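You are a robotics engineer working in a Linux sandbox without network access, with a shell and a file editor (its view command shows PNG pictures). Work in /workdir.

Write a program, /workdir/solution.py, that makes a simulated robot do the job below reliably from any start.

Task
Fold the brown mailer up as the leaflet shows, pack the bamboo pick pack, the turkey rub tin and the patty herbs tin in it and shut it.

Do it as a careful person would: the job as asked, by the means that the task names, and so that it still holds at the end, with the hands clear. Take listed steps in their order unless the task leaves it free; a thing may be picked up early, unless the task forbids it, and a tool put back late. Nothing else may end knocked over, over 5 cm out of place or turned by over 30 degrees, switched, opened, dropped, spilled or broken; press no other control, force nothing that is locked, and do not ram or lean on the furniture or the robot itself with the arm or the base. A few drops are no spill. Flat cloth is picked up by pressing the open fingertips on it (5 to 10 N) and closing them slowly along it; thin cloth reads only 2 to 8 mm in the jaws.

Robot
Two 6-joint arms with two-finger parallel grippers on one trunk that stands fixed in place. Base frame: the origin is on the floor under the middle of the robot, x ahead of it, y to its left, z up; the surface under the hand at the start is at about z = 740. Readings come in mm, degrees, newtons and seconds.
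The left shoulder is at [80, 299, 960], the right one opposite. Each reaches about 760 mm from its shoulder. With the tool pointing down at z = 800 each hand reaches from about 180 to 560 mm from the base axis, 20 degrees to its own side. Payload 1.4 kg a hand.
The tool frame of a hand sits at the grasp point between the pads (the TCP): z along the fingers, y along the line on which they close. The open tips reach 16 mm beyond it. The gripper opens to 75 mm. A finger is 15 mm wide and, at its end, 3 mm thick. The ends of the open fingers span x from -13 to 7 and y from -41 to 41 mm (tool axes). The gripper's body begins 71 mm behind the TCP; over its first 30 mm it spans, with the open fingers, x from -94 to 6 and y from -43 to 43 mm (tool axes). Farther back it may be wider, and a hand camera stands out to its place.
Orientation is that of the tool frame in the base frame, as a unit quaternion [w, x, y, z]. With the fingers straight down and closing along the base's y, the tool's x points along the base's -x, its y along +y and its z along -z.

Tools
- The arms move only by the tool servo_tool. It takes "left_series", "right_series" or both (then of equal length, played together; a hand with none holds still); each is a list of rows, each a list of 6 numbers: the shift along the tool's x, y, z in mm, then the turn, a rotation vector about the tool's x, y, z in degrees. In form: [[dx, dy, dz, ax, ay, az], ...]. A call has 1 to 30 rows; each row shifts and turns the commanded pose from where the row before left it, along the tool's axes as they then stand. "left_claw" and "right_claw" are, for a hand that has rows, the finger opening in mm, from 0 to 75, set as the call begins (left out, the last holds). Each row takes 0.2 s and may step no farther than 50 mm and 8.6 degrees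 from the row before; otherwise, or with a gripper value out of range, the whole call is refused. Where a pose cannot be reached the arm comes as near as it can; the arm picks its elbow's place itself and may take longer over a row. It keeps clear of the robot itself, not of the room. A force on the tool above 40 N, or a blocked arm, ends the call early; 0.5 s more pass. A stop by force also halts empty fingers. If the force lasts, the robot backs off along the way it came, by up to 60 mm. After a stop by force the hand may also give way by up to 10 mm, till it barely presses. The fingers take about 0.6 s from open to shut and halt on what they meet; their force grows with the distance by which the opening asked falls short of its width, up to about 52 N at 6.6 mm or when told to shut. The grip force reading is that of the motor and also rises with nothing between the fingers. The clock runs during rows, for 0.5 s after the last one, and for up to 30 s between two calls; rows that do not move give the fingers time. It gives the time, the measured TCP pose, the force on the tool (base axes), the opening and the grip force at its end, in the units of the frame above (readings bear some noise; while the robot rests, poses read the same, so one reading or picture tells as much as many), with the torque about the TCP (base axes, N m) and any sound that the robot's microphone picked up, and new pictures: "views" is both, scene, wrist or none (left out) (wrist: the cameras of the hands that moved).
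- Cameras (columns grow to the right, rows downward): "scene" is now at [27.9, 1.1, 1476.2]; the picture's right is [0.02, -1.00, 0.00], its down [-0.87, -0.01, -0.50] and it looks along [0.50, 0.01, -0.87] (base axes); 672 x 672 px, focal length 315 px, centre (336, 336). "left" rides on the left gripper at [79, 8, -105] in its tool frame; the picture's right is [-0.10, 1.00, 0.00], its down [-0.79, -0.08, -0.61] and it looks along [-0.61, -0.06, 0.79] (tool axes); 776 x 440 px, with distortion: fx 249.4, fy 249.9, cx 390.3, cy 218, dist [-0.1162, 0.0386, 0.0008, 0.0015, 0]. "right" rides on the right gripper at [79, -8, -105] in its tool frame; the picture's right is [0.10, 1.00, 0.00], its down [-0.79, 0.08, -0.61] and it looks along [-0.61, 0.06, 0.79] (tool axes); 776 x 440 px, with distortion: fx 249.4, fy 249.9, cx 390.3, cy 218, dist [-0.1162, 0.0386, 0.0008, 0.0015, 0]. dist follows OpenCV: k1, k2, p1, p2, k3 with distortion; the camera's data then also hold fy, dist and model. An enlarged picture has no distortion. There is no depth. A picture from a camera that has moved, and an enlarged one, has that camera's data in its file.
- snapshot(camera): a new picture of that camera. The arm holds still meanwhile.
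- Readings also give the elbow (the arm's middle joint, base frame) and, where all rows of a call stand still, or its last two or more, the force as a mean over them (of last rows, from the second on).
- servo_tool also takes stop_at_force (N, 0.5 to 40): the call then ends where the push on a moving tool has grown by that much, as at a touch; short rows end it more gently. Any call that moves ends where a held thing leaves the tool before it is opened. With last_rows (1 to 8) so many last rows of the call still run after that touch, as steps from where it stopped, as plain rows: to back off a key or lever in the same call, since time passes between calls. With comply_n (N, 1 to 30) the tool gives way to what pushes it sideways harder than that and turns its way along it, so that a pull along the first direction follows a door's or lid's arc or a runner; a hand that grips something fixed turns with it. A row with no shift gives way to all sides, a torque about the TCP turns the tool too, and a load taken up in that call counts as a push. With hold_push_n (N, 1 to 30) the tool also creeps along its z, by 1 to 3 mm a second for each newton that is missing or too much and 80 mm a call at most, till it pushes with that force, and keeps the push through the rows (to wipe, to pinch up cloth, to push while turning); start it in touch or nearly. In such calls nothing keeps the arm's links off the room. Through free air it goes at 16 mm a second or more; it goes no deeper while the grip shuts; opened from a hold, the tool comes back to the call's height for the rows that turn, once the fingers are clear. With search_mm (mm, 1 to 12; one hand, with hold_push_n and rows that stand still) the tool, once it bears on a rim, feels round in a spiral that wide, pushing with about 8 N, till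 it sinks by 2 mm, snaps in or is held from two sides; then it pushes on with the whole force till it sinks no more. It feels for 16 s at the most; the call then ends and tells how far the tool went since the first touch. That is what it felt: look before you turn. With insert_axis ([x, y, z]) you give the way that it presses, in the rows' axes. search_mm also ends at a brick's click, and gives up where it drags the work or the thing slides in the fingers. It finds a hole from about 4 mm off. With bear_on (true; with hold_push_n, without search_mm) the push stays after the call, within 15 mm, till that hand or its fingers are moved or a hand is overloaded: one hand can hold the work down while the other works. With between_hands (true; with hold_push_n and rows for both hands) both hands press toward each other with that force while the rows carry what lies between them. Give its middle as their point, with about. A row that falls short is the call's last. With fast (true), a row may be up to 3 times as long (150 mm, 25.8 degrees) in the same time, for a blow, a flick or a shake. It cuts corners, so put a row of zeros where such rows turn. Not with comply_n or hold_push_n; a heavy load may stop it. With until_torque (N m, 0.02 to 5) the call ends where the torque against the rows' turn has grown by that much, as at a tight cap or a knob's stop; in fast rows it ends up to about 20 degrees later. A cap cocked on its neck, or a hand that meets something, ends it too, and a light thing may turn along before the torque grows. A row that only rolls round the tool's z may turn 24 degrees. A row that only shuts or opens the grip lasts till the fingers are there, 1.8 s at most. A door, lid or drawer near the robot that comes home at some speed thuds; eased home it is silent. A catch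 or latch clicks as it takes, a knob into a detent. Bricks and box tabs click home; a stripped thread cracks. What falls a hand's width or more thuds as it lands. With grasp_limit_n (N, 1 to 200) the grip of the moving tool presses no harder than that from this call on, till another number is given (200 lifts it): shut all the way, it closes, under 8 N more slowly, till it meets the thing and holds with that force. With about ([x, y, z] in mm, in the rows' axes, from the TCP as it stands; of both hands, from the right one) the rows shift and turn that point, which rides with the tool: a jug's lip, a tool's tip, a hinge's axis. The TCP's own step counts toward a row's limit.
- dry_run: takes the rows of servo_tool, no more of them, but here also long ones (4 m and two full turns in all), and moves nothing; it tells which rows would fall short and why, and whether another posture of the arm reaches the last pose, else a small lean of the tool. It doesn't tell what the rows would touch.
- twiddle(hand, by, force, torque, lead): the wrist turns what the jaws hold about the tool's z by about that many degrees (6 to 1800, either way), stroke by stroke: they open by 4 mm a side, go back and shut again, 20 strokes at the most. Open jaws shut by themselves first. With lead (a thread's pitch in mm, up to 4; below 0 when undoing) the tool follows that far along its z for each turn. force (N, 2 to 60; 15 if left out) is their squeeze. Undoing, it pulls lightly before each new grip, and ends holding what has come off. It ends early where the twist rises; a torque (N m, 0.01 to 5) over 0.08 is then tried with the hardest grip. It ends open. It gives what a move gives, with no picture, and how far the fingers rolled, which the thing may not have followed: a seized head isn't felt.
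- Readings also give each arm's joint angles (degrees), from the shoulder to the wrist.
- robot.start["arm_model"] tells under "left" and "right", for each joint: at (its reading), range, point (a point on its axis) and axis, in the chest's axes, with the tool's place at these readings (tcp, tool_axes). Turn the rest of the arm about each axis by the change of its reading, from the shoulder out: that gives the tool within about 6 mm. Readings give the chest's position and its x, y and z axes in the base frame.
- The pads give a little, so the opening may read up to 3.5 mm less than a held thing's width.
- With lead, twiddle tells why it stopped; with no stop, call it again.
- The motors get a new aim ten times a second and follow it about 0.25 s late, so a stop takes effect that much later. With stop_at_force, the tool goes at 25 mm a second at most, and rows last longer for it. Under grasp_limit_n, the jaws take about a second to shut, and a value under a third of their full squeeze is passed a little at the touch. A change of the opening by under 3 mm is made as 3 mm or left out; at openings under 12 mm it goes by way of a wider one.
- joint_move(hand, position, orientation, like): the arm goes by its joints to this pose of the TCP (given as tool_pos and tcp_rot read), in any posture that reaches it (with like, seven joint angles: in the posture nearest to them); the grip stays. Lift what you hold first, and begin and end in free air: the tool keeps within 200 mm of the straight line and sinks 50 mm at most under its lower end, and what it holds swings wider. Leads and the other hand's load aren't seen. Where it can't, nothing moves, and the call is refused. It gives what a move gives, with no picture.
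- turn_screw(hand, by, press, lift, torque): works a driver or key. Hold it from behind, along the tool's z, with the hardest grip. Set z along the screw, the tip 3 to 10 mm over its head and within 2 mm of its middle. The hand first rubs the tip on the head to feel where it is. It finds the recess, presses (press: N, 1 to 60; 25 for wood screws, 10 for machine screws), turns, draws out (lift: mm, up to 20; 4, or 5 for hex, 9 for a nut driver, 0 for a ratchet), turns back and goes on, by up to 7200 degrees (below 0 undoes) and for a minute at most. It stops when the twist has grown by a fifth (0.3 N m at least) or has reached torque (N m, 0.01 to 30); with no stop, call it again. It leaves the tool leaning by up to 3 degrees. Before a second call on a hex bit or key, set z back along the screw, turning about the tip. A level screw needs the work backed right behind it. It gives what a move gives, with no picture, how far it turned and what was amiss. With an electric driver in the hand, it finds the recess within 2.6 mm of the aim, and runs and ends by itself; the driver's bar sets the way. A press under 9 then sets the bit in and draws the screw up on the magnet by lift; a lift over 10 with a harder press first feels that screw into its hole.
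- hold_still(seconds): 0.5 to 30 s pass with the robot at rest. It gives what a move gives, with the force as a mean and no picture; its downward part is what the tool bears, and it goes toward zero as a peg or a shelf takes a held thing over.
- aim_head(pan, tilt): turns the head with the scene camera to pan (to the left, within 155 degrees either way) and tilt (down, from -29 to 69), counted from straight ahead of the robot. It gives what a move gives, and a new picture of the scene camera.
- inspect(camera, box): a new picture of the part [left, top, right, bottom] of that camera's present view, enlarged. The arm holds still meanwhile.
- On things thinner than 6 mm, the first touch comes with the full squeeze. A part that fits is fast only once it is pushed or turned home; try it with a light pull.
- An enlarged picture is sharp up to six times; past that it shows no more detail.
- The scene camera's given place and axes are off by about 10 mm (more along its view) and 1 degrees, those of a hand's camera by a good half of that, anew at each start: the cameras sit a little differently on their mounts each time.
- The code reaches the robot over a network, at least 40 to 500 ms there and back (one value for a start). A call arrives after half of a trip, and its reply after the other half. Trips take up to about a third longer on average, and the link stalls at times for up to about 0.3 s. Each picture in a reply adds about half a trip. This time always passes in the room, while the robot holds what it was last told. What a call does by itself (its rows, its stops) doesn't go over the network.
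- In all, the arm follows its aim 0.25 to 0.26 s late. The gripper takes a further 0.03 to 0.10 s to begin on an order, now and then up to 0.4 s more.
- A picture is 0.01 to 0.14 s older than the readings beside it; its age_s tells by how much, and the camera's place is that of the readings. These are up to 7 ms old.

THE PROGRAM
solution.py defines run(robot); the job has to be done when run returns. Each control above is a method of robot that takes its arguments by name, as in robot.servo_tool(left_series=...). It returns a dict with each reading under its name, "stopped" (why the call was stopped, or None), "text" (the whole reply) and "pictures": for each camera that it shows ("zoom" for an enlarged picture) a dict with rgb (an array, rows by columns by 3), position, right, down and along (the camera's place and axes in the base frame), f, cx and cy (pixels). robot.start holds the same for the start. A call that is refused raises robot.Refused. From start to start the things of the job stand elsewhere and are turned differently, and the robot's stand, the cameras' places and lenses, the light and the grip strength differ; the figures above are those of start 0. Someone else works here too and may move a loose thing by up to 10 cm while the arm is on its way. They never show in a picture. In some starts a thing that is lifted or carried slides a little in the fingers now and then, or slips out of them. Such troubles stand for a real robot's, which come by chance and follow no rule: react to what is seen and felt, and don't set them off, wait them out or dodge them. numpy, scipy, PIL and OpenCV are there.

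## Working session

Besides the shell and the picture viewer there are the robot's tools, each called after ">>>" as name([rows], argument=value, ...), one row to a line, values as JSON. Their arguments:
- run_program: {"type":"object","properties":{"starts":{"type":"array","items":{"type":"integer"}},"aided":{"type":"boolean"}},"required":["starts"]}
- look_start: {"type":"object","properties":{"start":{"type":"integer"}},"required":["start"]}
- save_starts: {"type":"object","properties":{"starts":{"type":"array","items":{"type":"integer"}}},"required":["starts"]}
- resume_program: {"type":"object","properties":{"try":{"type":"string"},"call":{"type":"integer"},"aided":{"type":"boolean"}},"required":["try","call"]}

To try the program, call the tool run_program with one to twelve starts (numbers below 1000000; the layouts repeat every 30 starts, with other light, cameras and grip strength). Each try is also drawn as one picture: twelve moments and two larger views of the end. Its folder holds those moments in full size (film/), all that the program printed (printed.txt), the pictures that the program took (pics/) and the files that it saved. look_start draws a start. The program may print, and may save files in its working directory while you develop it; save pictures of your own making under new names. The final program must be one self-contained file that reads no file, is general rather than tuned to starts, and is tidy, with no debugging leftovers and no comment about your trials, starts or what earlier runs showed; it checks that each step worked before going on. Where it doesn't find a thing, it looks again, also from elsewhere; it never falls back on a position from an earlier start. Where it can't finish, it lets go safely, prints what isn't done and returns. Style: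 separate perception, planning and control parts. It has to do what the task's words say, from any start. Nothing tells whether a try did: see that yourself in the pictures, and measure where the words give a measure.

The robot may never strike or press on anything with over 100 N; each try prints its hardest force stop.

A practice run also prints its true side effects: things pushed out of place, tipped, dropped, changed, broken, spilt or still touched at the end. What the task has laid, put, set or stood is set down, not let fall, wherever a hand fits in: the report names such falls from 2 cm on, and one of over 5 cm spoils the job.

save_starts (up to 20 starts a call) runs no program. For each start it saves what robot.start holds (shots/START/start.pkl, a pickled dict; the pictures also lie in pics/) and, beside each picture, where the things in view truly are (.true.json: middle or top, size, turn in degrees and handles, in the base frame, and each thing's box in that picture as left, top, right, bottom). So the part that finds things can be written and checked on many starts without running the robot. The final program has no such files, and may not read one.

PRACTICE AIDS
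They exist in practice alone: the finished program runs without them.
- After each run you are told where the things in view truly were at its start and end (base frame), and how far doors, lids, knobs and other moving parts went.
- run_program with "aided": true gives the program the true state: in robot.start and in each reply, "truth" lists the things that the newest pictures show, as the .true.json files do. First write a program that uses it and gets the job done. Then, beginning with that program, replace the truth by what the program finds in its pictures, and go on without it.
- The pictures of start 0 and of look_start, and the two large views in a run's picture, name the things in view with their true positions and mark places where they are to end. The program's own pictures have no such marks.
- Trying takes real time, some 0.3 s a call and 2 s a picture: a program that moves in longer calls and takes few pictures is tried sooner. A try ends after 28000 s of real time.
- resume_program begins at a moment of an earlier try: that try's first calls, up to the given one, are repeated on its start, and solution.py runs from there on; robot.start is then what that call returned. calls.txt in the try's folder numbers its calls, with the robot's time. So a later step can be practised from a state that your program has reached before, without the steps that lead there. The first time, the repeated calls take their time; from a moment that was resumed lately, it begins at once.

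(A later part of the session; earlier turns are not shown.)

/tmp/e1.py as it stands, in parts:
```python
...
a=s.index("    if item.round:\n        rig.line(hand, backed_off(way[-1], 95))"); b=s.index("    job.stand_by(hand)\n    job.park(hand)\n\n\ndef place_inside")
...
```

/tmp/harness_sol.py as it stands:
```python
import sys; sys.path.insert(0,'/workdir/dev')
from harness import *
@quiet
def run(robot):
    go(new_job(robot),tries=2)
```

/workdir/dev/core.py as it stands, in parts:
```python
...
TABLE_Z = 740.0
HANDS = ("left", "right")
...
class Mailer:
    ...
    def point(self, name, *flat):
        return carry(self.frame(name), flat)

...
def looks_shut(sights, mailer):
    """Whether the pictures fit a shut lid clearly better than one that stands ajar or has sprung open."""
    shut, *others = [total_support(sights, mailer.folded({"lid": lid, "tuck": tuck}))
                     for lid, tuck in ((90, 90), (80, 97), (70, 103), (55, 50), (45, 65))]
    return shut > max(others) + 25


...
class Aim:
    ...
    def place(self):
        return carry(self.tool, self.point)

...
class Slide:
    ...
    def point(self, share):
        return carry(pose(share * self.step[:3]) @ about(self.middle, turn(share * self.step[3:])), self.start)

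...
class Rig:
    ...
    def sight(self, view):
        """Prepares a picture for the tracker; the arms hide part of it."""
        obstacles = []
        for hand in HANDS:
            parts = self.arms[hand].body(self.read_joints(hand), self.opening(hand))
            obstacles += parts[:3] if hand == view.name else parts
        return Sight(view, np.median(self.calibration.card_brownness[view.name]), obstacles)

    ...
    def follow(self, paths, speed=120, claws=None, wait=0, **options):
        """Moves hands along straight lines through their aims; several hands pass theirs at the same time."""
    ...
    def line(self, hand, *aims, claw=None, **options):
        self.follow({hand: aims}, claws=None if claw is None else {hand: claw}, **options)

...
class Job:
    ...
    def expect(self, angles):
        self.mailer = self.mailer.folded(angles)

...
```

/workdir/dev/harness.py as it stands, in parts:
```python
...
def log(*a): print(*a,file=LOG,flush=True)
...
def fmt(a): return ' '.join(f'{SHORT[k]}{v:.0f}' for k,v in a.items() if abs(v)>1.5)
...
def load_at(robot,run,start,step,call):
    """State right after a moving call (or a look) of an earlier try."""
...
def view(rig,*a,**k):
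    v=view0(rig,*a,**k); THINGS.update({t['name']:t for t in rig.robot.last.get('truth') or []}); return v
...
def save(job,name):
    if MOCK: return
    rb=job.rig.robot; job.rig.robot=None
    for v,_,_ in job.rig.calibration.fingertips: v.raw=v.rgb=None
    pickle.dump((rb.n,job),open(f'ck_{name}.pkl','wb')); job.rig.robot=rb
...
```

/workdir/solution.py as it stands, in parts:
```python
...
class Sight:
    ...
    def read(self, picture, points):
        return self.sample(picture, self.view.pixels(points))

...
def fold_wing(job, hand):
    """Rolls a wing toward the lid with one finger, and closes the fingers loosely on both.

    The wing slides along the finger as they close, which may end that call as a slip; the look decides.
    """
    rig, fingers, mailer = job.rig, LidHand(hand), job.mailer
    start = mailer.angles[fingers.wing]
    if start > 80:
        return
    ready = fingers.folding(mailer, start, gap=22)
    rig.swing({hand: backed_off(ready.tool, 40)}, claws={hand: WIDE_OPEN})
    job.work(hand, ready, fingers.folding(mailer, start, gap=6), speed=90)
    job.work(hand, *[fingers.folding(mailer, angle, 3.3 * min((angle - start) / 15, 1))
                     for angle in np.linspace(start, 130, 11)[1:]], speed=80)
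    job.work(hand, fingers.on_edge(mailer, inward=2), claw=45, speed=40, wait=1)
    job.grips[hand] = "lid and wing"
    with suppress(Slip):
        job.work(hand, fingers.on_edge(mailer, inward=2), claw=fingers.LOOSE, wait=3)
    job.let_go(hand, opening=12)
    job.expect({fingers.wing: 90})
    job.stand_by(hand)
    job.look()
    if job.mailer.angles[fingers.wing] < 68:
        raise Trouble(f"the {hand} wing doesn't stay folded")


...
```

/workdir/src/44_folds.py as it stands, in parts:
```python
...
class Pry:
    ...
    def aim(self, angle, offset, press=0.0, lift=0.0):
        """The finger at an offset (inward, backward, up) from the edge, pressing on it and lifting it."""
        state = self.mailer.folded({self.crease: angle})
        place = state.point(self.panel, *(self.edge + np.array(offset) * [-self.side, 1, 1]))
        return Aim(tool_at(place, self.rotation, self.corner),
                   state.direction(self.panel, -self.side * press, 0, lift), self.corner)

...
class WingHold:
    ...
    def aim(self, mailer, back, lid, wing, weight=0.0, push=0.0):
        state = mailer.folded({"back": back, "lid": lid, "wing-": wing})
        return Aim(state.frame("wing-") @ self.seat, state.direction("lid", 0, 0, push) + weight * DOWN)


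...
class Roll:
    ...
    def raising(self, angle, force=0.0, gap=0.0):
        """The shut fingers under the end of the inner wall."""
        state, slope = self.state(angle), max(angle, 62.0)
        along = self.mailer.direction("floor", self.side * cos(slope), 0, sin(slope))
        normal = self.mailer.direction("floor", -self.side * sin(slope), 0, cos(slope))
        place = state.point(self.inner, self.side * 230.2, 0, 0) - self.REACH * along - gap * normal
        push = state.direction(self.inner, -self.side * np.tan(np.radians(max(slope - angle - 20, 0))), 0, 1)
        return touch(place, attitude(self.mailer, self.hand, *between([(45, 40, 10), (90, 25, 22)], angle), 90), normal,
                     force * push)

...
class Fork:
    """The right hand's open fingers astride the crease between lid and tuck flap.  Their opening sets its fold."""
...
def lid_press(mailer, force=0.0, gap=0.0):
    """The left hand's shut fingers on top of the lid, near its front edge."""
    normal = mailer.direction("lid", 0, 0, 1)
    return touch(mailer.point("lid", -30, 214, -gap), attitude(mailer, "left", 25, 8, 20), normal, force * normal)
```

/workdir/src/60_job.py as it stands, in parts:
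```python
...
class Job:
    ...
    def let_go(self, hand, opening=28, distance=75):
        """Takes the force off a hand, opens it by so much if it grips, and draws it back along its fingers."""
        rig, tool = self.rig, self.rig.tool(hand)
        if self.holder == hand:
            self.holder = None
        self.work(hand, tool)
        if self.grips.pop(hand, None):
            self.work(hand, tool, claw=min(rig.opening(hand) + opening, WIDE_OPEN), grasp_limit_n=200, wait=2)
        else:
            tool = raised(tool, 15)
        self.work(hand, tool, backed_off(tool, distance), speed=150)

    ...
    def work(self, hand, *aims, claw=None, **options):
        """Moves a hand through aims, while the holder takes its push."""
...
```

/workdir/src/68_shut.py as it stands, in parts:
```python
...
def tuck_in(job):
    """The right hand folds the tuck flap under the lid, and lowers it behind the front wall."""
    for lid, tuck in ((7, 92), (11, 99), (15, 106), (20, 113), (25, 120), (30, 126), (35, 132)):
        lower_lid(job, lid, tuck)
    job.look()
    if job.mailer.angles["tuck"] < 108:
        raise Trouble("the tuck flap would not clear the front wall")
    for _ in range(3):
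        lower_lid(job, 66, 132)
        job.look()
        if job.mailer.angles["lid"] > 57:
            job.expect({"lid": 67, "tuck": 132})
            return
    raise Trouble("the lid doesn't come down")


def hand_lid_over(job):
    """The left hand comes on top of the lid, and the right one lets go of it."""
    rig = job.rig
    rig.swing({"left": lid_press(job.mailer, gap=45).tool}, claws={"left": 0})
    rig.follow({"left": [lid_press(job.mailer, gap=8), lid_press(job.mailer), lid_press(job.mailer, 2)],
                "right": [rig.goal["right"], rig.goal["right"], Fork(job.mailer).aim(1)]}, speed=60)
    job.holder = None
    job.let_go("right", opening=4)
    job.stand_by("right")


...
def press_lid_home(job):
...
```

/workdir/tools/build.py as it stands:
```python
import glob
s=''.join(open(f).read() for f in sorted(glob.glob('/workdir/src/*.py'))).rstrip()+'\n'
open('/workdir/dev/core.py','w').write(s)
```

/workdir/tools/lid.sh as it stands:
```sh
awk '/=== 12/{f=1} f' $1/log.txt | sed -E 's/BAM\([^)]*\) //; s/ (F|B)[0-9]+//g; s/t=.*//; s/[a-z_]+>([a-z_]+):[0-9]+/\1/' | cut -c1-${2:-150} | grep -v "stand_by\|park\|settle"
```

```bash
cd /workdir; cat tools/mont.py; ls runs/082_start66/film runs/082_start66/pics | tail -22; tail -150 runs/082_start66/calls.txt | awk '{printf "%s %s %s; ", $1,$2,substr($4,1,5)} NR%10==0{print ""}'; grep -n "joint_move" runs/082_start6[678]/calls.txt
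```

```text
import sys
from PIL import Image, ImageDraw
import os
cols=int(sys.argv[1]); w=int(sys.argv[2]); fs=sys.argv[3:]
ims=[Image.open(f).convert('RGB') for f in fs]
ims=[im.resize((w,int(im.height*w/im.width)),Image.LANCZOS) for im in ims]
rows=[ims[i:i+cols] for i in range(0,len(ims),cols)]
H=[max(i.height for i in r) for r in rows]
W=Image.new('RGB',(cols*w,sum(H)))
k=0
for j,r in enumerate(rows):
    for i,im in enumerate(r):
        ImageDraw.Draw(im).text((3,3),os.path.basename(fs[k])[:-4],fill=(255,255,0)); k+=1
        W.paste(im,(i*w,sum(H[:j])))
W.save('/tmp/a.png')
592_left.json
592_left.png
593_right.json
593_right.png
594_zoom.json
594_zoom.png
596_left.json
596_left.png
597_right.json
597_right.png
598_zoom.json
598_zoom.png
608_left.json
608_left.png
609_right.json
609_right.png
610_zoom.json
610_zoom.png
611_left.json
611_left.png
612_right.json
612_right.png
416 674.5 servo; 417 676.1 servo; 418 677.9 servo; 419 680.4 servo; 420 682.8 servo; 421 683.2 snaps; 422 683.6 snaps; 423 684.0 inspe; 424 685.0 inspe; 425 686.1 servo; 
426 686.4 snaps; 427 686.7 snaps; 428 687.1 inspe; 429 690.1 servo; 430 692.6 servo; 431 692.9 snaps; 432 693.3 snaps; 433 693.7 inspe; 434 696.3 servo; 435 698.2 servo; 
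436 700.5 servo; 437 700.8 snaps; 438 701.2 snaps; 439 701.6 inspe; 440 706.8 servo; 441 708.5 servo; 442 711.5 servo; 443 713.1 servo; 444 714.8 servo; 445 715.9 servo; 
446 717.7 servo; 447 719.3 servo; 448 722.1 servo; 449 722.3 snaps; 450 722.7 snaps; 451 723.2 inspe; 452 725.1 servo; 453 730.1 servo; 454 731.1 servo; 455 731.4 snaps; 
456 731.7 snaps; 457 732.1 inspe; 458 734.4 servo; 459 736.3 servo; 460 740.4 servo; 461 741.5 servo; 462 743.0 servo; 463 744.6 servo; 464 747.2 servo; 465 747.5 snaps; 
466 747.9 snaps; 467 748.3 inspe; 468 752.2 servo; 469 753.8 servo; 470 756.8 servo; 471 758.4 servo; 472 760.1 servo; 473 761.8 servo; 474 762.8 joint; 475 763.7 joint; 
476 764.7 servo; 477 766.3 servo; 478 767.9 servo; 479 771.6 servo; 480 772.6 servo; 481 774.2 servo; 482 775.8 servo; 483 781.1 servo; 484 781.4 snaps; 485 781.9 snaps; 
486 782.3 inspe; 487 786.8 servo; 488 789.0 servo; 489 789.3 snaps; 490 789.7 snaps; 491 790.1 inspe; 492 791.8 snaps; 493 792.2 snaps; 494 792.6 inspe; 495 795.5 servo; 
496 795.8 snaps; 497 796.2 snaps; 498 796.6 inspe; 499 799.3 servo; 500 801.5 servo; 501 803.1 servo; 502 804.8 servo; 503 805.1 snaps; 504 805.5 snaps; 505 805.9 inspe; 
506 808.6 servo; 507 808.8 snaps; 508 809.2 snaps; 509 809.6 inspe; 510 811.3 servo; 511 815.4 servo; 512 815.7 snaps; 513 816.1 snaps; 514 816.5 inspe; 515 818.8 servo; 
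516 820.8 servo; 517 823.6 servo; 518 824.8 servo; 519 826.3 servo; 520 827.9 servo; 521 830.1 servo; 522 830.3 snaps; 523 830.7 snaps; 524 831.1 inspe; 525 834.4 servo; 
526 834.6 snaps; 527 835.0 snaps; 528 835.5 inspe; 529 838.5 servo; 530 839.5 servo; 531 840.5 servo; 532 841.8 servo; 533 842.8 servo; 534 844.2 servo; 535 845.5 servo; 
536 850.1 servo; 537 851.8 servo; 538 853.1 servo; 539 854.5 servo; 540 855.9 servo; 541 857.4 servo; 542 858.8 servo; 543 860.2 servo; 544 860.4 snaps; 545 860.8 snaps; 
546 861.2 inspe; 547 864.5 servo; 548 864.7 snaps; 549 865.2 snaps; 550 865.6 inspe; 551 869.0 servo; 552 870.9 servo; 553 871.9 servo; 554 873.3 servo; 555 874.9 servo; 
556 877.9 servo; 557 880.8 servo; 558 883.0 servo; 559 885.2 servo; 560 885.4 snaps; 561 885.8 snaps; 562 886.2 inspe; 563 887.7 snaps; 564 888.1 snaps; 565 890.6 servo; 
runs/082_start66/calls.txt:474:474 762.8 s joint_move
runs/082_start66/calls.txt:475:475 763.7 s joint_move
runs/082_start67/calls.txt:158:158 219.5 s joint_move
runs/082_start67/calls.txt:159:159 220.3 s joint_move
runs/082_start67/calls.txt:309:309 457.2 s joint_move
runs/082_start67/calls.txt:310:310 458.1 s joint_move
runs/082_start68/calls.txt:440:440 650.0 s joint_move
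runs/082_start68/calls.txt:441:441 650.9 s joint_move
```

```bash
cd /workdir && cat > tools/ends.py <<'E'
"""End views of a batch: last enlarged head picture, last two hand pictures, and the last view into the open box."""
import sys,glob,os
from PIL import Image, ImageDraw
runs=sorted(glob.glob(f'/workdir/runs/{sys.argv[1]}_*'),key=lambda p:int(p.split('start')[-1])); W=Image.new('RGB',(1250,210*len(runs)))
for j,r in enumerate(runs):
    f=lambda k:sorted(glob.glob(f'{r}/pics/*_{k}.png'))
    z=f('zoom'); ims=[]
    for p in (z[-11],z[-1]):
        im=Image.open(p); w,h=im.size; ims.append(im.crop((w*.25,h*.25,w*.75,h*.75)).resize((255,210)))
    ims+=[Image.open(f(k)[-1]).resize((370,210)) for k in ('left','right')]; x=0
    for im in ims: W.paste(im,(x,210*j)); x+=im.width
    ImageDraw.Draw(W).text((3,210*j+3),r[-11:],fill=(255,255,0))
W.save('/tmp/a.png')
E
python3 tools/ends.py 082
```

```text
(no output)
```

View /tmp/a.png

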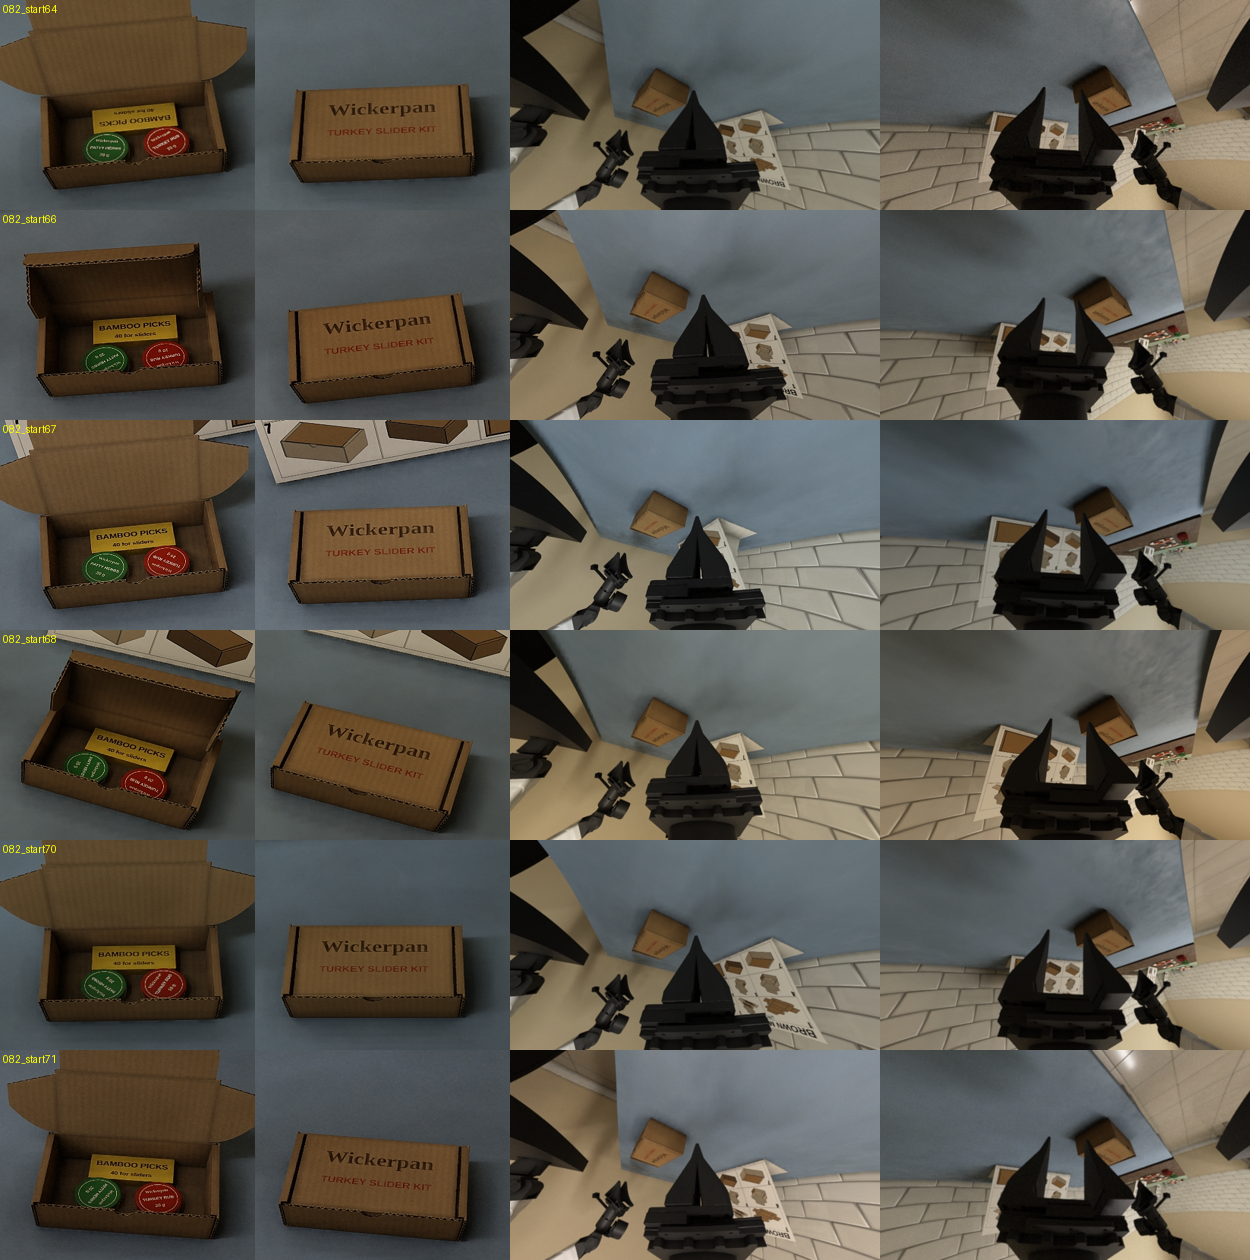

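```bash
cd /workdir && python3 - <<'E'
def sub(f,a,b):
    s=open(f).read(); assert s.count(a)==1,(f,a,s.count(a)); open(f,'w').write(s.replace(a,b))
sub('src/60_job.py','''        self.work(hand, tool)
        if self.grips.pop''','''        with suppress(Slip):
            self.work(hand, tool)
        if self.grips.pop''')
E
python3 tools/build.py; cat dev/harness_sol.py; cp dev/harness_sol.py solution.py
```

```text
import sys; sys.path.insert(0,'/workdir/dev')
from harness import *
@quiet
def run(robot):
    go(new_job(robot),tries=3)
```

>>> run_program(starts=[66,67,68], aided=true)

```text
start 66: the program ran to its end; ended at 843 s after 529 calls; force stops 0; side effects: none; picture: runs/083_start66/film.png
truly, at the start (base frame, mm): brown mailer middle [406.0, -168.0, 741.0], turned -100.0 degrees; bamboo pick pack middle [498.0, -500.0, 749.0], turned -166.0 degrees; brown mailer inside top [410.0, -168.0, 743.0], turned -100.0 degrees; turkey rub tin middle [397.0, 121.0, 750.0], turned 66.0 degrees; patty herbs tin middle [530.0, 182.0, 750.0], turned 107.0 degrees; brown mailer right front ear middle [299.0, -270.0, 741.0], turned to -0.0 degrees (shut 90.0, open 0.0); brown mailer right outer wall middle [382.0, -296.0, 741.0], turned to -0.0 degrees (shut 90.0, open 0.0); brown mailer right wall top middle [376.0, -330.0, 741.0], turned to 0.0 degrees (shut 90.0, open 0.0); brown mailer front wall middle [320.0, -152.0, 741.0], turned to 0.0 degrees (shut 90.0, open 0.0); brown mailer right inner wall middle [370.0, -364.0, 741.0], turned to 0.0 degrees (shut 90.0, open 0.0); brown mailer right back ear middle [469.0, -301.0, 741.0], turned to 0.0 degrees (shut 90.0, open 0.0); brown mailer back wall middle [493.0, -184.0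, 741.0], turned to -0.0 degrees (shut 90.0, open 0.0); brown mailer left front ear middle [342.0, -34.0, 741.0], turned to -0.0 degrees (shut 90.0, open 0.0); brown mailer left outer wall middle [429.0, -40.0, 741.0], turned to -0.0 degrees (shut 90.0, open 0.0); brown mailer right lid wing middle [558.0, -308.0, 741.0], turned to 0.0 degrees (shut 90.0, open 0.0); brown mailer lid middle [577.0, -199.0, 741.0], turned to -0.0 degrees (shut 90.0, open 0.0)
truly, at the end (base frame, mm): brown mailer middle [464.0, 1.0, 741.0], turned -96.0 degrees; brown mailer right wall top middle [454.0, -94.0, 805.0], turned to 80.7 degrees (shut 90.0, open 0.0); brown mailer left wall top middle [475.0, 95.0, 805.0], turned to 80.9 degrees (shut 90.0, open 0.0); brown mailer right outer wall middle [453.0, -97.0, 773.0], turned to 89.6 degrees (shut 90.0, open 0.0); brown mailer right inner wall middle [454.0, -90.0, 775.0], turned to 98.6 degrees (shut 90.0, open 0.0); brown mailer left outer wall middle [475.0, 99.0, 773.0], turned to 89.6 degrees (shut 90.0, open 0.0); brown mailer right lid wing middle [456.0, -84.0, 779.0], turned to 93.4 degrees (shut 90.0, open 0.0); brown mailer left inner wall middle [475.0, 92.0, 775.0], turned to 98.4 degrees (shut 90.0, open 0.0); brown mailer left lid wing middle [475.0, 88.0, 779.0], turned to 89.1 degrees (shut 90.0, open 0.0)
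truly, parts that move: brown mailer right front ear turns from 90 (shut) to 0 (open) degrees: -0 at the start, -0 to 165.1 on the way, 89.5 at the end; brown mailer right outer wall turns from 90 (shut) to 0 (open) degrees: -0 at the start, -0 to 90.4 on the way, 89.6 at the end; brown mailer right wall top turns from 90 (shut) to 0 (open) degrees: 0 at the start, 0 to 95.1 on the way, 80.7 at the end; brown mailer front wall turns from 90 (shut) to 0 (open) degrees: 0 at the start, 0 to 90.9 on the way, 89.3 at the end; brown mailer right inner wall turns from 90 (shut) to 0 (open) degrees: 0 at the start, 0 to 109.8 on the way, 98.6 at the end; brown mailer right back ear turns from 90 (shut) to 0 (open) degrees: 0 at the start, -51.2 to 157.8 on the way, 89.5 at the end; brown mailer back wall turns from 90 (shut) to 0 (open) degrees: -0 at the start, -0 to 154.7 on the way, 91.1 at the end; brown mailer left front ear turns from 90 (shut) to 0 (open) degrees: -0 at the start, -0 to 164.9 on the way, 89.5 at the end

start 67: the program ran to its end; ended at 734 s after 526 calls; force stops 1, the hardest at 40 N; side effects: none; picture: runs/083_start67/film.png
truly, at the start (base frame, mm): brown mailer middle [335.0, -148.0, 741.0], turned -92.0 degrees; bamboo pick pack middle [462.0, -415.0, 749.0], turned 144.0 degrees; brown mailer inside top [339.0, -148.0, 743.0], turned -92.0 degrees; turkey rub tin middle [324.0, 147.0, 750.0], turned 25.0 degrees; patty herbs tin middle [423.0, 174.0, 750.0], turned -139.0 degrees; brown mailer right outer wall middle [331.0, -278.0, 741.0], turned to -0.0 degrees (shut 90.0, open 0.0); brown mailer right wall top middle [330.0, -313.0, 741.0], turned to 0.0 degrees (shut 90.0, open 0.0); brown mailer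 right front ear middle [245.0, -265.0, 741.0], turned to -0.0 degrees (shut 90.0, open 0.0); brown mailer left inner wall middle [342.0, 51.0, 741.0], turned to 0.0 degrees (shut 90.0, open 0.0); brown mailer left front ear middle [253.0, -25.0, 741.0], turned to -0.0 degrees (shut 90.0, open 0.0); brown mailer left wall top middle [341.0, 17.0, 741.0], turned to 0.0 degrees (shut 90.0, open 0.0); brown mailer right back ear middle [418.0, -271.0, 741.0], turned to 0.0 degrees (shut 90.0, open 0.0); brown mailer left outer wall middle [340.0, -18.0, 741.0], turned to -0.0 degrees (shut 90.0, open 0.0); brown mailer right inner wall middle [329.0, -347.0, 741.0], turned to 0.0 degrees (shut 90.0, open 0.0); brown mailer front wall middle [248.0, -145.0, 741.0], turned to 0.0 degrees (shut 90.0, open 0.0); brown mailer back wall middle [424.0, -151.0, 741.0], turned to -0.0 degrees (shut 90.0, open 0.0)
truly, at the end (base frame, mm): brown mailer right wall top middle [441.0, -103.0, 805.0], turned to 81.6 degrees (shut 90.0, open 0.0); brown mailer right outer wall middle [441.0, -106.0, 773.0], turned to 89.6 degrees (shut 90.0, open 0.0); brown mailer left wall top middle [442.0, 87.0, 805.0], turned to 80.0 degrees (shut 90.0, open 0.0); brown mailer right inner wall middle [441.0, -99.0, 775.0], turned to 97.6 degrees (shut 90.0, open 0.0); brown mailer right lid wing middle [442.0, -95.0, 779.0], turned to 89.4 degrees (shut 90.0, open 0.0); brown mailer left outer wall middle [442.0, 91.0, 773.0], turned to 89.6 degrees (shut 90.0, open 0.0); brown mailer left inner wall middle [442.0, 84.0, 775.0], turned to 99.2 degrees (shut 90.0, open 0.0); brown mailer left lid wing middle [442.0, 80.0, 779.0], turned to 89.1 degrees (shut 90.0, open 0.0); brown mailer front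 wall middle [384.0, -8.0, 773.0], turned to 89.2 degrees (shut 90.0, open 0.0); brown mailer tuck flap middle [387.0, -8.0, 772.0], turned to 88.5 degrees (shut 90.0, open 0.0)
truly, parts that move: brown mailer right outer wall turns from 90 (shut) to 0 (open) degrees: -0 at the start, -0 to 90.4 on the way, 89.6 at the end; brown mailer right wall top turns from 90 (shut) to 0 (open) degrees: 0 at the start, 0 to 97.9 on the way, 81.6 at the end; brown mailer right front ear turns from 90 (shut) to 0 (open) degrees: -0 at the start, -0 to 164.3 on the way, 89.5 at the end; brown mailer left inner wall turns from 90 (shut) to 0 (open) degrees: 0 at the start, 0 to 108.4 on the way, 99.2 at the end; brown mailer left front ear turns from 90 (shut) to 0 (open) degrees: -0 at the start, -0 to 160.7 on the way, 89.5 at the end; brown mailer left wall top turns from 90 (shut) to 0 (open) degrees: 0 at the start, -0.1 to 98.1 on the way, 80 at the end; brown mailer right back ear turns from 90 (shut) to 0 (open) degrees: 0 at the start, -46.7 to 164 on the way, 89.5 at the end; brown mailer left outer wall turns from 90 (shut) to 0 (open) degrees: -0 at the start, -0 to 90.4 on the way, 89.6 at the end

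start 68: the program ran to its end; ended at 750 s after 518 calls; force stops 0; side effects: none; picture: runs/083_start68/film.png
truly, at the start (base frame, mm): brown mailer middle [329.0, 107.0, 741.0], turned -101.0 degrees; bamboo pick pack middle [495.0, -155.0, 749.0], turned -100.0 degrees; brown mailer inside top [333.0, 106.0, 743.0], turned -101.0 degrees; turkey rub tin middle [416.0, 393.0, 750.0], turned 94.0 degrees; patty herbs tin middle [311.0, 419.0, 750.0], turned -155.0 degrees; brown mailer right outer wall middle [304.0, -21.0, 741.0], turned to -0.0 degrees (shut 90.0, open 0.0); brown mailer right front ear middle [221.0, 5.0, 741.0], turned to -0.0 degrees (shut 90.0, open 0.0); brown mailer right wall top middle [298.0, -55.0, 741.0], turned to 0.0 degrees (shut 90.0, open 0.0); brown mailer left wall top middle [360.0, 269.0, 741.0], turned to 0.0 degrees (shut 90.0, open 0.0); brown mailer left front ear middle [267.0, 241.0, 741.0], turned to -0.0 degrees (shut 90.0, open 0.0); brown mailer left inner wall middle [367.0, 302.0, 741.0], turned to 0.0 degrees (shut 90.0, open 0.0); brown mailer left outer wall middle [354.0, 234.0, 741.0], turned to -0.0 degrees (shut 90.0, open 0.0); brown mailer right inner wall middle [291.0, -89.0, 741.0], turned to 0.0 degrees (shut 90.0, open 0.0); brown mailer right back ear middle [391.0, -28.0, 741.0], turned to 0.0 degrees (shut 90.0, open 0.0); brown mailer front wall middle [243.0, 123.0, 741.0], turned to 0.0 degrees (shut 90.0, open 0.0); brown mailer left back ear middle [437.0, 208.0, 741.0], turned to 0.0 degrees (shut 90.0, open 0.0)
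truly, at the end (base frame, mm): brown mailer middle [455.0, 5.0, 741.0], turned -97.0 degrees; brown mailer right wall top middle [444.0, -89.0, 805.0], turned to 80.4 degrees (shut 90.0, open 0.0); brown mailer left wall top middle [466.0, 100.0, 805.0], turned to 80.2 degrees (shut 90.0, open 0.0); brown mailer right outer wall middle [444.0, -92.0, 773.0], turned to 89.6 degrees (shut 90.0, open 0.0); brown mailer right inner wall middle [445.0, -85.0, 775.0], turned to 98.8 degrees (shut 90.0, open 0.0); brown mailer left outer wall middle [467.0, 103.0, 773.0], turned to 89.6 degrees (shut 90.0, open 0.0); brown mailer right lid wing middle [446.0, -81.0, 779.0], turned to 90.5 degrees (shut 90.0, open 0.0); brown mailer left inner wall middle [466.0, 96.0, 775.0], turned to 99.0 degrees (shut 90.0, open 0.0); brown mailer left lid wing middle [466.0, 92.0, 779.0], turned to 89.6 degrees (shut 90.0, open 0.0)
truly, parts that move: brown mailer right outer wall turns from 90 (shut) to 0 (open) degrees: -0 at the start, -0 to 90.4 on the way, 89.6 at the end; brown mailer right front ear turns from 90 (shut) to 0 (open) degrees: -0 at the start, -0 to 160.8 on the way, 89.5 at the end; brown mailer right wall top turns from 90 (shut) to 0 (open) degrees: 0 at the start, -0.1 to 97.4 on the way, 80.4 at the end; brown mailer left wall top turns from 90 (shut) to 0 (open) degrees: 0 at the start, 0 to 98.1 on the way, 80.2 at the end; brown mailer left front ear turns from 90 (shut) to 0 (open) degrees: -0 at the start, -0 to 167.8 on the way, 89.5 at the end; brown mailer left inner wall turns from 90 (shut) to 0 (open) degrees: 0 at the start, 0 to 111.4 on the way, 99 at the end; brown mailer left outer wall turns from 90 (shut) to 0 (open) degrees: -0 at the start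, -0 to 90.4 on the way, 89.6 at the end; brown mailer right inner wall turns from 90 (shut) to 0 (open) degrees: 0 at the start, 0 to 110.7 on the way, 98.8 at the end
```

```bash
cd /workdir; grep -A3 -B1 '!!\|Trying\|rivals' runs/083_start*/log.txt | sed -E 's/runs.083_start//; s/log.txt//; s/BAM\([^)]*\) //; s/TUR\([^)]*\) PAT\([^)]*\) //' | grep -v "stand_by\|park" | cut -c1-170; for s in 66 68; do sh tools/lid.sh runs/083_start$s 150 | sed -E 's/ ?w[+-](88|89|90|91)//g' | awk '/roll_tuck/{f=1} f' | grep -v LOOK | sed -E '/lower_lid|press_lid/!s/TUR\([^)]*\) PAT\([^)]*\) //' | tail -26; done
```

```text
66/-478 fold_lid_flaps>fold_wing:2512  r<-4,-5,0|-0,1,0|44.6> l<2,-9,-1|4,2,-5|2.1> [448,-8,-98] w+144 w-88 L6 T84 B90
66/:  !! 479 servo_tool stopped in row 3 (right hand): the held thing left the tool; the commanded pose is now the measured one []
66/-481 fold_lid_flaps>fold_wing:2515  r<0,0,0|0,0,0|14.0> l<-0,-0,0|0,0,-0|2.1> [447,-8,-98] w+163 w-88 L5 T84 B91
66/-482 fold_wing>let_go:1902  r<0,0,-0|-0,0,0|14.0> l<0,-1,-2|-0,-0,-4|2.1> [447,-8,-98] w+163 w-88 L5 T85 B91
66/-483 fold_wing>let_go:1904  r<0,0,-0|-0,0,0|26.0> l<0,-2,-2|-0,0,-4|2.1> [447,-8,-98] w+154 w-88 L5 T85 B91
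--
66/-502 tuck_in>lower_lid:2565  r<2,-12,-9|0,1,-4|48.8> [446,-8,-99] T113 L33 w+94 B91 F90 w-88
66/:  !! 503 servo_tool stopped in row 3 (right hand): the held thing left the tool; the commanded pose is now the measured one []
66/-505 tuck_in>lower_lid:2565  r<0,0,0|0,0,0|45.1> [446,-4,-99] T111 L31 w+94 F90 B91 w-88
66/-506 tuck_in>lower_lid:2565  r<-3,-12,-3|-0,2,-5|41.4> [447,-3,-99] T118 L40 w+94 F90 B91 w-88
66/-507 tuck_in>lower_lid:2565  r<-3,-12,-6|1,2,-4|38.0> [451,-4,-100] T124 L47 w+93 F90 B91 w-88
--
66/-526 LOOK shut>press_lid_home:2649 [453.9   2.8] -96.1  F89 B92 L91 T85 w+96 w-90 | off 17 a0.90  t=836 real=1628
66/:  rivals [164, 93, 71, 15, 1]
66/-END call 529
--
67/-295 fold_side>roll_side_wall:2307  l<-1,-1,0|0,-0,-0|0.0> [423,-3,-91] F91 B88 o-13
67/:  !! 296 servo_tool stopped in row 4 (left hand): the force on the tool passed its limit at 40 N (the readings are from after the stop); the commanded pose is now the
67/-299 roll_side_wall>_play:1721  l<-1,1,1|0,-0,-1|0.0> r<4,-1,-2|-0,0,-10|2.3> [425,-2,-90] F91 o-13 B88 fe-81
67/-299 fold_side>roll_side_wall:2308  l<-1,1,1|0,-0,-1|0.0> r<4,-1,-2|-0,0,-10|2.3> 
67/-300 fold_side>roll_side_wall:2309  l<5,-3,1|1,1,-0|0.0> r<3,-2,-2|-1,-0,-9|2.3> [425,-2,-90] i-6 r-7 F90 w-2 o-88 fe-89
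--
67/-523 LOOK shut>press_lid_home:2649 [438.6  -7.4] -89.9  F89 B92 L90 T86 w+93 w-90 | off 15 a0.89  t=729 real=1530
67/:  rivals [150, 93, 79, 36, 21]
67/-END call 526
--
68/-515 LOOK shut>press_lid_home:2649 [456.6   1.2] -97.0  F89 B92 L91 T86 w+92 w-88 | off 13 a0.91  t=744 real=1476
68/:  rivals [131, 60, 39, -14, -10]
68/-END call 518
483 let_go  r<0,0,-0|-0,0,0|26.0> l<0,-2,-2|-0,0,-4|2.1> [447,-8,-98] w+154 L5 T85
484 let_go  r<-0,-1,-1|0,-0,0|26.0> l<1,-2,-2|-0,0,-4|2.1> [447,-8,-98] w+94 T84 L5
489 fork_tuck  r<1,0,-0|-0,-0,-0|74.5> [447,-8,-98] w+94 T84 L6
493 fork_tuck  r<1,-0,-1|-0,0,0|74.5> [447,-8,-98] T84 L6 w+94
494 fork_tuck  r<1,1,0|0,-0,-4|65.8> l<1,-3,-1|-0,1,-0|2.1> [447,-7,-99] T83 L7 w+94
495 let_go  l<0,-1,0|-0,0,0|2.1> r<1,1,-0|-0,0,-4|65.8> 
496 let_go  l<0,-1,0|-0,0,0|10.1> r<0,-1,-0|-0,0,-4|65.8> [447,-7,-99] T83 L8 w+94
497 let_go  l<0,-1,0|-0,-0,1|10.1> r<0,-1,-1|-0,0,-4|65.8> [447,-7,-99] T83 L8 w+94
499 lower_lid  r<1,-8,-5|-0,1,-5|62.1> [447,-8,-99] TUR(37,-17,13) PAT(-36,-18,13) T90 L16 w+94
500 lower_lid  r<1,-11,-6|1,1,-5|58.4> [447,-8,-99] TUR(37,-17,13) PAT(-36,-18,13) T95 L22 w+94
501 lower_lid  r<3,-11,-7|-0,2,-5|54.7> [447,-8,-99] TUR(37,-17,13) PAT(-36,-18,13) T102 L27 w+94
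502 lower_lid  r<2,-12,-9|0,1,-4|48.8> [446,-8,-99] TUR(37,-17,13) PAT(-36,-18,13) T113 L33 w+94
  !! 503 servo_tool stopped in row 3 (right hand): the held thing left the tool; the commanded pose is now the measured one []
505 lower_lid  r<0,0,0|0,0,0|45.1> [446,-4,-99] TUR(37,-17,13) PAT(-36,-18,13) T111 L31 w+94
506 lower_lid  r<-3,-12,-3|-0,2,-5|41.4> [447,-3,-99] TUR(38,-17,13) PAT(-36,-17,13) T118 L40 w+94
507 lower_lid  r<-3,-12,-6|1,2,-4|38.0> [451,-4,-100] TUR(39,-19,13) PAT(-36,-17,13) T124 L47 w+93
511 lower_lid  r<-1,-6,-5|0,1,-3|37.7> [459,-5,-101] TUR(38,-18,13) PAT(-37,-19,13) T118 L73 w+93
515 hand_lid_over  l<1,1,0|-0,-0,0|0.0> [459,-5,-101] T118 L73 w+93
516 hand_lid_over  l<-2,-3,-5|0,-1,-1|0.0> r<-1,-5,-2|-1,3,-3|37.3> [468,-4,-100] T114 L73 w+93
517 let_go  r<-2,-2,1|-1,1,-1|37.5> [469,-3,-100] T112 L73 w+93
518 let_go  r<-2,-1,2|-1,1,-1|41.4> [470,-3,-99] T111 L73 w+93
519 let_go  r<0,0,-0|0,-0,-0|41.4> [470,-3,-99] T102 L74 w+93
521 press_lid_home  l<-5,-9,-2|1,1,-13|0.0> [463,2,-96] TUR(38,-20,13) PAT(-38,-22,13) L91 T88 w+93
522 press_lid_home  l<-0,-0,-2|-0,-0,1|0.0> [464,1,-96] TUR(38,-19,13) PAT(-38,-21,13) L91 T88
  rivals [164, 93, 71, 15, 1]
END call 529
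473 let_go  r<0,0,-0|0,-0,0|14.1> l<-2,-4,-2|1,1,-5|1.9> [442,-2,-98] w+163 L9 T82
474 let_go  r<1,-1,-1|-1,0,0|26.2> l<-1,-4,-2|1,1,-4|1.9> [442,-2,-98] w+151 L9 T82
475 let_go  r<0,-1,-1|0,-0,0|25.9> l<-0,-4,-2|1,1,-4|1.9> [442,-2,-98] T82 L9
480 fork_tuck  r<1,-0,0|-0,-0,0|74.6> [442,-2,-98] T82 L9
484 fork_tuck  r<-1,0,1|0,-0,-0|74.6> [442,-2,-98] T82 L9
485 fork_tuck  r<-0,1,-1|-0,0,-3|66.9> l<-0,-5,-1|1,1,-2|2.2> [442,-2,-98] T81 L10
486 let_go  l<-1,-0,0|0,0,0|1.9> r<-0,0,-1|-0,0,-3|66.9> [442,-2,-98] T81 L10
487 let_go  l<-1,0,0|0,0,1|9.9> r<-0,0,-1|-0,0,-3|66.9> 
488 let_go  l<1,0,-1|-1,-0,2|9.9> r<0,-0,-1|-0,0,-3|66.9> [442,-2,-98] T81 L10
490 lower_lid  r<2,-5,-5|-0,1,-5|62.1> [442,-2,-98] TUR(38,-17,13) PAT(-34,-16,13) T90 L14
491 lower_lid  r<2,-8,-6|0,1,-4|57.3> [442,-2,-98] TUR(38,-17,13) PAT(-34,-16,13) T97 L20
492 lower_lid  r<2,-10,-7|-0,1,-5|53.8> [442,-2,-98] TUR(39,-17,13) PAT(-34,-16,13) T103 L26
493 lower_lid  r<3,-11,-8|-0,1,-4|49.9> [442,-2,-98] TUR(39,-17,13) PAT(-34,-17,13) T109 L33
494 lower_lid  r<3,-12,-10|-0,1,-4|45.4> [442,-2,-98] TUR(39,-17,13) PAT(-34,-17,13) T117 L39
495 lower_lid  r<3,-12,-10|-1,2,-4|41.6> [442,-2,-98] TUR(38,-17,13) PAT(-34,-17,13) T123 L44
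496 lower_lid  r<1,-10,-9|0,1,-3|38.1> [445,-1,-99] TUR(39,-16,13) PAT(-34,-16,13) T127 L49
500 lower_lid  r<0,-4,-4|-1,2,-3|38.1> [451,0,-100] TUR(38,-17,13) PAT(-35,-17,13) T122 L72
504 hand_lid_over  l<2,-3,-0|-0,-0,0|0.0> [451,0,-100] T122 L72
505 hand_lid_over  l<-2,-3,-4|0,-1,-1|0.0> r<-0,-4,-2|-2,3,-2|37.8> [457,2,-98] T121 L73
506 let_go  r<-1,-1,1|-0,1,-1|37.8> [458,3,-98] T118 L73
507 let_go  r<-1,-0,2|-1,1,-1|41.6> [459,4,-98] T117 L73
508 let_go  r<-2,1,1|1,-2,1|41.6> [459,3,-97] T102 L73
510 press_lid_home  l<-5,-4,-1|1,1,-13|0.0> [455,5,-97] TUR(38,-17,13) PAT(-36,-19,13) L91 T88
511 press_lid_home  l<-1,-1,-2|0,-0,1|0.0> [455,5,-97] TUR(38,-17,13) PAT(-36,-19,13) L91 T88
  rivals [131, 60, 39, -14, -10]
END call 518
```

```bash
cd /workdir && awk '$1>=152 && $1<=166' runs/083_start67/log.txt | cut -c1-150; sed -n 150,163p runs/082_start67/calls.txt | tr '\n' ';'; echo; sed -n 150,163p runs/083_start67/calls.txt | tr '\n' ';'; echo; grep -h -B1 -A2 "passed its limit" runs/06[4-7]*/log.txt runs/076*/log.txt | grep -v '!!\|_play\|^--' | awk '{print $2}' | sed 's/:.*//' | sort | uniq -c
```

```text
152 hold>approach:1929  r<-0,-0,-0|-0,-0,0|0.0> 
155 LOOK hold>approach:1930 [326.9 -13.3] -90.5  w-42 | off 1 a0.92  t=216 real=305
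156 raise_back_wall>hold:1939  r<1,-0,-2|1,-1,3|0.0> 
157 raise_back_wall>hold:1940  r<0,1,3|-2,3,-5|0.0> 
158 raise_back_wall>hold:1943  r<2,-5,-4|0,-0,-13|0.0> 
161 LOOK raise_back_wall>hold:1944 [326.7 -13.8] -90.4  w-42 | off 1 a0.90  t=222 real=317
162 fold_long_walls>raise_back_wall:2113  l<-11,7,-5|4,-0,-5|2.5> r<3,-3,-3|1,-0,-13|0.0> [333,-16,-92] w-5 B108 L7
163 fold_long_walls>raise_back_wall:2117  r<6,-6,-1|-2,3,-15|0.0> l<-15,5,-6|4,1,-4|2.5> [413,-78,-84] w-8 B102
164 raise_back_wall>let_go:1902  r<-2,3,3|-0,0,-1|0.0> [414,-79,-83] w-8 B102
165 raise_back_wall>let_go:1907  r<0,2,-1|0,-1,2|0.0> [405,-86,-85] w-8 L7
166 fold_long_walls>raise_back_wall:2121  r<4,2,-1|-0,0,0|0.0> [404,-86,-86] w-8 L7 B102
150 211.8 s snapshot;151 212.0 s snapshot;152 212.1 s inspect;153 214.4 s servo_tool;154 215.4 s servo_tool;155 216.2 s servo_tool;156 217.2 s servo_tool;157 218.7 s servo_tool;158 219.5 s joint_move;159 220.3 s joint_move;160 221.5 s servo_tool;161 226.1 s servo_tool;162 227.1 s servo_tool;163 228.5 s servo_tool;
150 213.3 s servo_tool;151 214.7 s servo_tool;152 216.5 s servo_tool;153 216.6 s snapshot;154 216.9 s snapshot;155 217.0 s inspect;156 219.5 s servo_tool;157 220.7 s servo_tool;158 222.0 s servo_tool;159 222.1 s snapshot;160 222.3 s snapshot;161 222.5 s inspect;162 227.7 s servo_tool;163 231.0 s servo_tool;
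      2 fold_long_walls>take_flat_wing
```

```bash
cd /workdir && python3 - <<'E'
def sub(f,a,b):
    s=open(f).read(); assert s.count(a)==1,(f,a,s.count(a)); open(f,'w').write(s.replace(a,b))
sub('src/68_shut.py','''            job.expect({"lid": 67, "tuck": 132})
''','''            job.expect({"lid": np.clip(job.mailer.angles["lid"], 68, 74)})
''')
sub('src/68_shut.py','''    rig.follow({"left": [lid_press(job.mailer, gap=8), lid_press(job.mailer), lid_press(job.mailer, 2)],
                "right": [rig.goal["right"], rig.goal["right"], Fork(job.mailer).aim(1)]}, speed=60)
''','''    rig.line("left", lid_press(job.mailer, gap=8), lid_press(job.mailer), lid_press(job.mailer, 2), speed=60)
''')
sub('src/44_folds.py','mailer.point("lid", -30, 214, -gap)','mailer.point("lid", -30, 206, -gap)')
sub('src/44_folds.py','''- self.REACH * along - gap * normal
''','''- self.REACH * along - gap * normal
        place[2] = max(place[2], TABLE_Z + 9)
''')
sub('src/44_folds.py','''"""The shut fingers under the end of the inner wall."""''','''"""The shut fingers under the end of the inner wall, clear of the table."""''')
E
python3 tools/build.py; CHECK=1 CL=5 python3 tools/mock.py 13 1 12 2>/dev/null | grep "roll_side\|hand_lid\|press_lid\|calls" | cut -c1-130; cat > solution.py <<'E'
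import sys; sys.path.insert(0,'/workdir/dev')
from harness import *
@quiet
def run(robot):
    job=load_at(robot,83,66,12,514); job.step_name='shut'; log('=== 12',fmt(job.mailer.angles))
    job.expect({"lid": np.clip(job.mailer.angles["lid"], 68, 74)})
    hand_lid_over(job); press_lid_home(job)
    log(core.looks_shut([job.rig.sight(job.rig.view(hand)) for hand in HANDS], job.mailer))
E
grep "^514" runs/083_start66/log.txt | cut -c1-150
```

```text
129 fold_side:2340>roll_side_wall:2309 r:inner+=2f+
130 fold_side:2340>roll_side_wall:2310 r:inner+=-2f+
134 fold_side:2340>roll_side_wall:2315>press_tabs_home:2294 r:back_ear+=4f- r:front_ear+=3f-
135 fold_side:2340>roll_side_wall:2315>press_tabs_home:2296 r:back_ear+=4f- r:front_ear+=-1f-
136 fold_side:2340>roll_side_wall:2315>press_tabs_home:2296 r:back_ear+=3f- r:front_ear+=-1f-
153 fold_side:2340>roll_side_wall:2309 l:inner-=2f-
154 fold_side:2340>roll_side_wall:2310 l:inner-=-2f-
158 fold_side:2340>roll_side_wall:2315>press_tabs_home:2294 l:back_ear-=4f+ l:front_ear-=3f+
159 fold_side:2340>roll_side_wall:2315>press_tabs_home:2296 l:back_ear-=4f+ l:front_ear-=-1f+
160 fold_side:2340>roll_side_wall:2315>press_tabs_home:2296 l:back_ear-=3f+ l:front_ear-=-1f+
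278 shut:2657>bring_lid_down:2606>hand_lid_over:2590  GAP=19
279 shut:2657>bring_lid_down:2606>hand_lid_over:2592>let_go:1903 r:lid=5f- GAP=19
280 shut:2657>bring_lid_down:2606>hand_lid_over:2592>let_go:1905  GAP=18
281 shut:2657>bring_lid_down:2606>hand_lid_over:2592>let_go:1908  GAP=18
13 564 s 288 calls i[ 455. -416.] i[510. 432.] B[380.   0.]-90 cal14
514 LOOK bring_lid_down>tuck_in:2578 [448.8  -3.6] -101.0  F91 B92 L72 T126 w+96 w-90 | off 11 a0.87 ERR T+8 t=815 real=1588
```

>>> resume_program(try="083_start66", call=514, aided=true)

```text
start 66: the program ran to its end; ended at 839 s after 14 calls; force stops 0; side effects: none; picture: runs/084_start66/film.png
truly, at the start (base frame, mm): brown mailer middle [406.0, -168.0, 741.0], turned -100.0 degrees; bamboo pick pack middle [498.0, -500.0, 749.0], turned -166.0 degrees; brown mailer inside top [410.0, -168.0, 743.0], turned -100.0 degrees; turkey rub tin middle [397.0, 121.0, 750.0], turned 66.0 degrees; patty herbs tin middle [530.0, 182.0, 750.0], turned 107.0 degrees; brown mailer right front ear middle [299.0, -270.0, 741.0], turned to -0.0 degrees (shut 90.0, open 0.0); brown mailer right outer wall middle [382.0, -296.0, 741.0], turned to -0.0 degrees (shut 90.0, open 0.0); brown mailer right wall top middle [376.0, -330.0, 741.0], turned to 0.0 degrees (shut 90.0, open 0.0); brown mailer front wall middle [320.0, -152.0, 741.0], turned to 0.0 degrees (shut 90.0, open 0.0); brown mailer right inner wall middle [370.0, -364.0, 741.0], turned to 0.0 degrees (shut 90.0, open 0.0); brown mailer right back ear middle [469.0, -301.0, 741.0], turned to 0.0 degrees (shut 90.0, open 0.0); brown mailer back wall middle [493.0, -184.0, 741.0], turned to -0.0 degrees (shut 90.0, open 0.0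); brown mailer left front ear middle [342.0, -34.0, 741.0], turned to -0.0 degrees (shut 90.0, open 0.0); brown mailer left outer wall middle [429.0, -40.0, 741.0], turned to -0.0 degrees (shut 90.0, open 0.0); brown mailer right lid wing middle [558.0, -308.0, 741.0], turned to 0.0 degrees (shut 90.0, open 0.0); brown mailer lid middle [577.0, -199.0, 741.0], turned to -0.0 degrees (shut 90.0, open 0.0)
truly, at the end (base frame, mm): brown mailer middle [455.0, -2.0, 741.0], turned -100.0 degrees; brown mailer left wall top middle [471.0, 92.0, 805.0], turned to 80.8 degrees (shut 90.0, open 0.0); brown mailer right wall top middle [439.0, -96.0, 805.0], turned to 80.7 degrees (shut 90.0, open 0.0); brown mailer left outer wall middle [472.0, 95.0, 773.0], turned to 89.6 degrees (shut 90.0, open 0.0); brown mailer right outer wall middle [438.0, -99.0, 773.0], turned to 89.6 degrees (shut 90.0, open 0.0); brown mailer left inner wall middle [471.0, 88.0, 775.0], turned to 98.4 degrees (shut 90.0, open 0.0); brown mailer left lid wing middle [471.0, 84.0, 779.0], turned to 89.1 degrees (shut 90.0, open 0.0); brown mailer right inner wall middle [439.0, -92.0, 775.0], turned to 98.6 degrees (shut 90.0, open 0.0); brown mailer right lid wing middle [441.0, -87.0, 779.0], turned to 93.4 degrees (shut 90.0, open 0.0); brown mailer lid middle [455.0, -2.0, 802.0], turned to 91.2 degrees (shut 90.0, open 0.0); brown mailer front wall middle [399.0, 8.0, 773.0], turned to 89.2 degrees (shut 90.0, open 0.0); brown mailer tuck flap middle [402.0, 7.0, 772.0], turned to 88.4 degrees (shut 90.0, open 0.0); brown mailer back wall middle [510.0, -12.0, 773.0], turned to 91.2 degrees (shut 90.0, open 0.0)
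truly, parts that move: brown mailer right front ear turns from 90 (shut) to 0 (open) degrees: -0 at the start, -0 to 165.1 on the way, 89.5 at the end; brown mailer right outer wall turns from 90 (shut) to 0 (open) degrees: -0 at the start, -0 to 90.4 on the way, 89.6 at the end; brown mailer right wall top turns from 90 (shut) to 0 (open) degrees: 0 at the start, 0 to 95.1 on the way, 80.7 at the end; brown mailer front wall turns from 90 (shut) to 0 (open) degrees: 0 at the start, 0 to 90.9 on the way, 89.2 at the end; brown mailer right inner wall turns from 90 (shut) to 0 (open) degrees: 0 at the start, 0 to 109.8 on the way, 98.6 at the end; brown mailer right back ear turns from 90 (shut) to 0 (open) degrees: 0 at the start, -51.2 to 157.8 on the way, 89.5 at the end; brown mailer back wall turns from 90 (shut) to 0 (open) degrees: -0 at the start, -0 to 154.7 on the way, 91.2 at the end; brown mailer left front ear turns from 90 (shut) to 0 (open) degrees: -0 at the start, -0 to 164.9 on the way, 89.5 at the end
```

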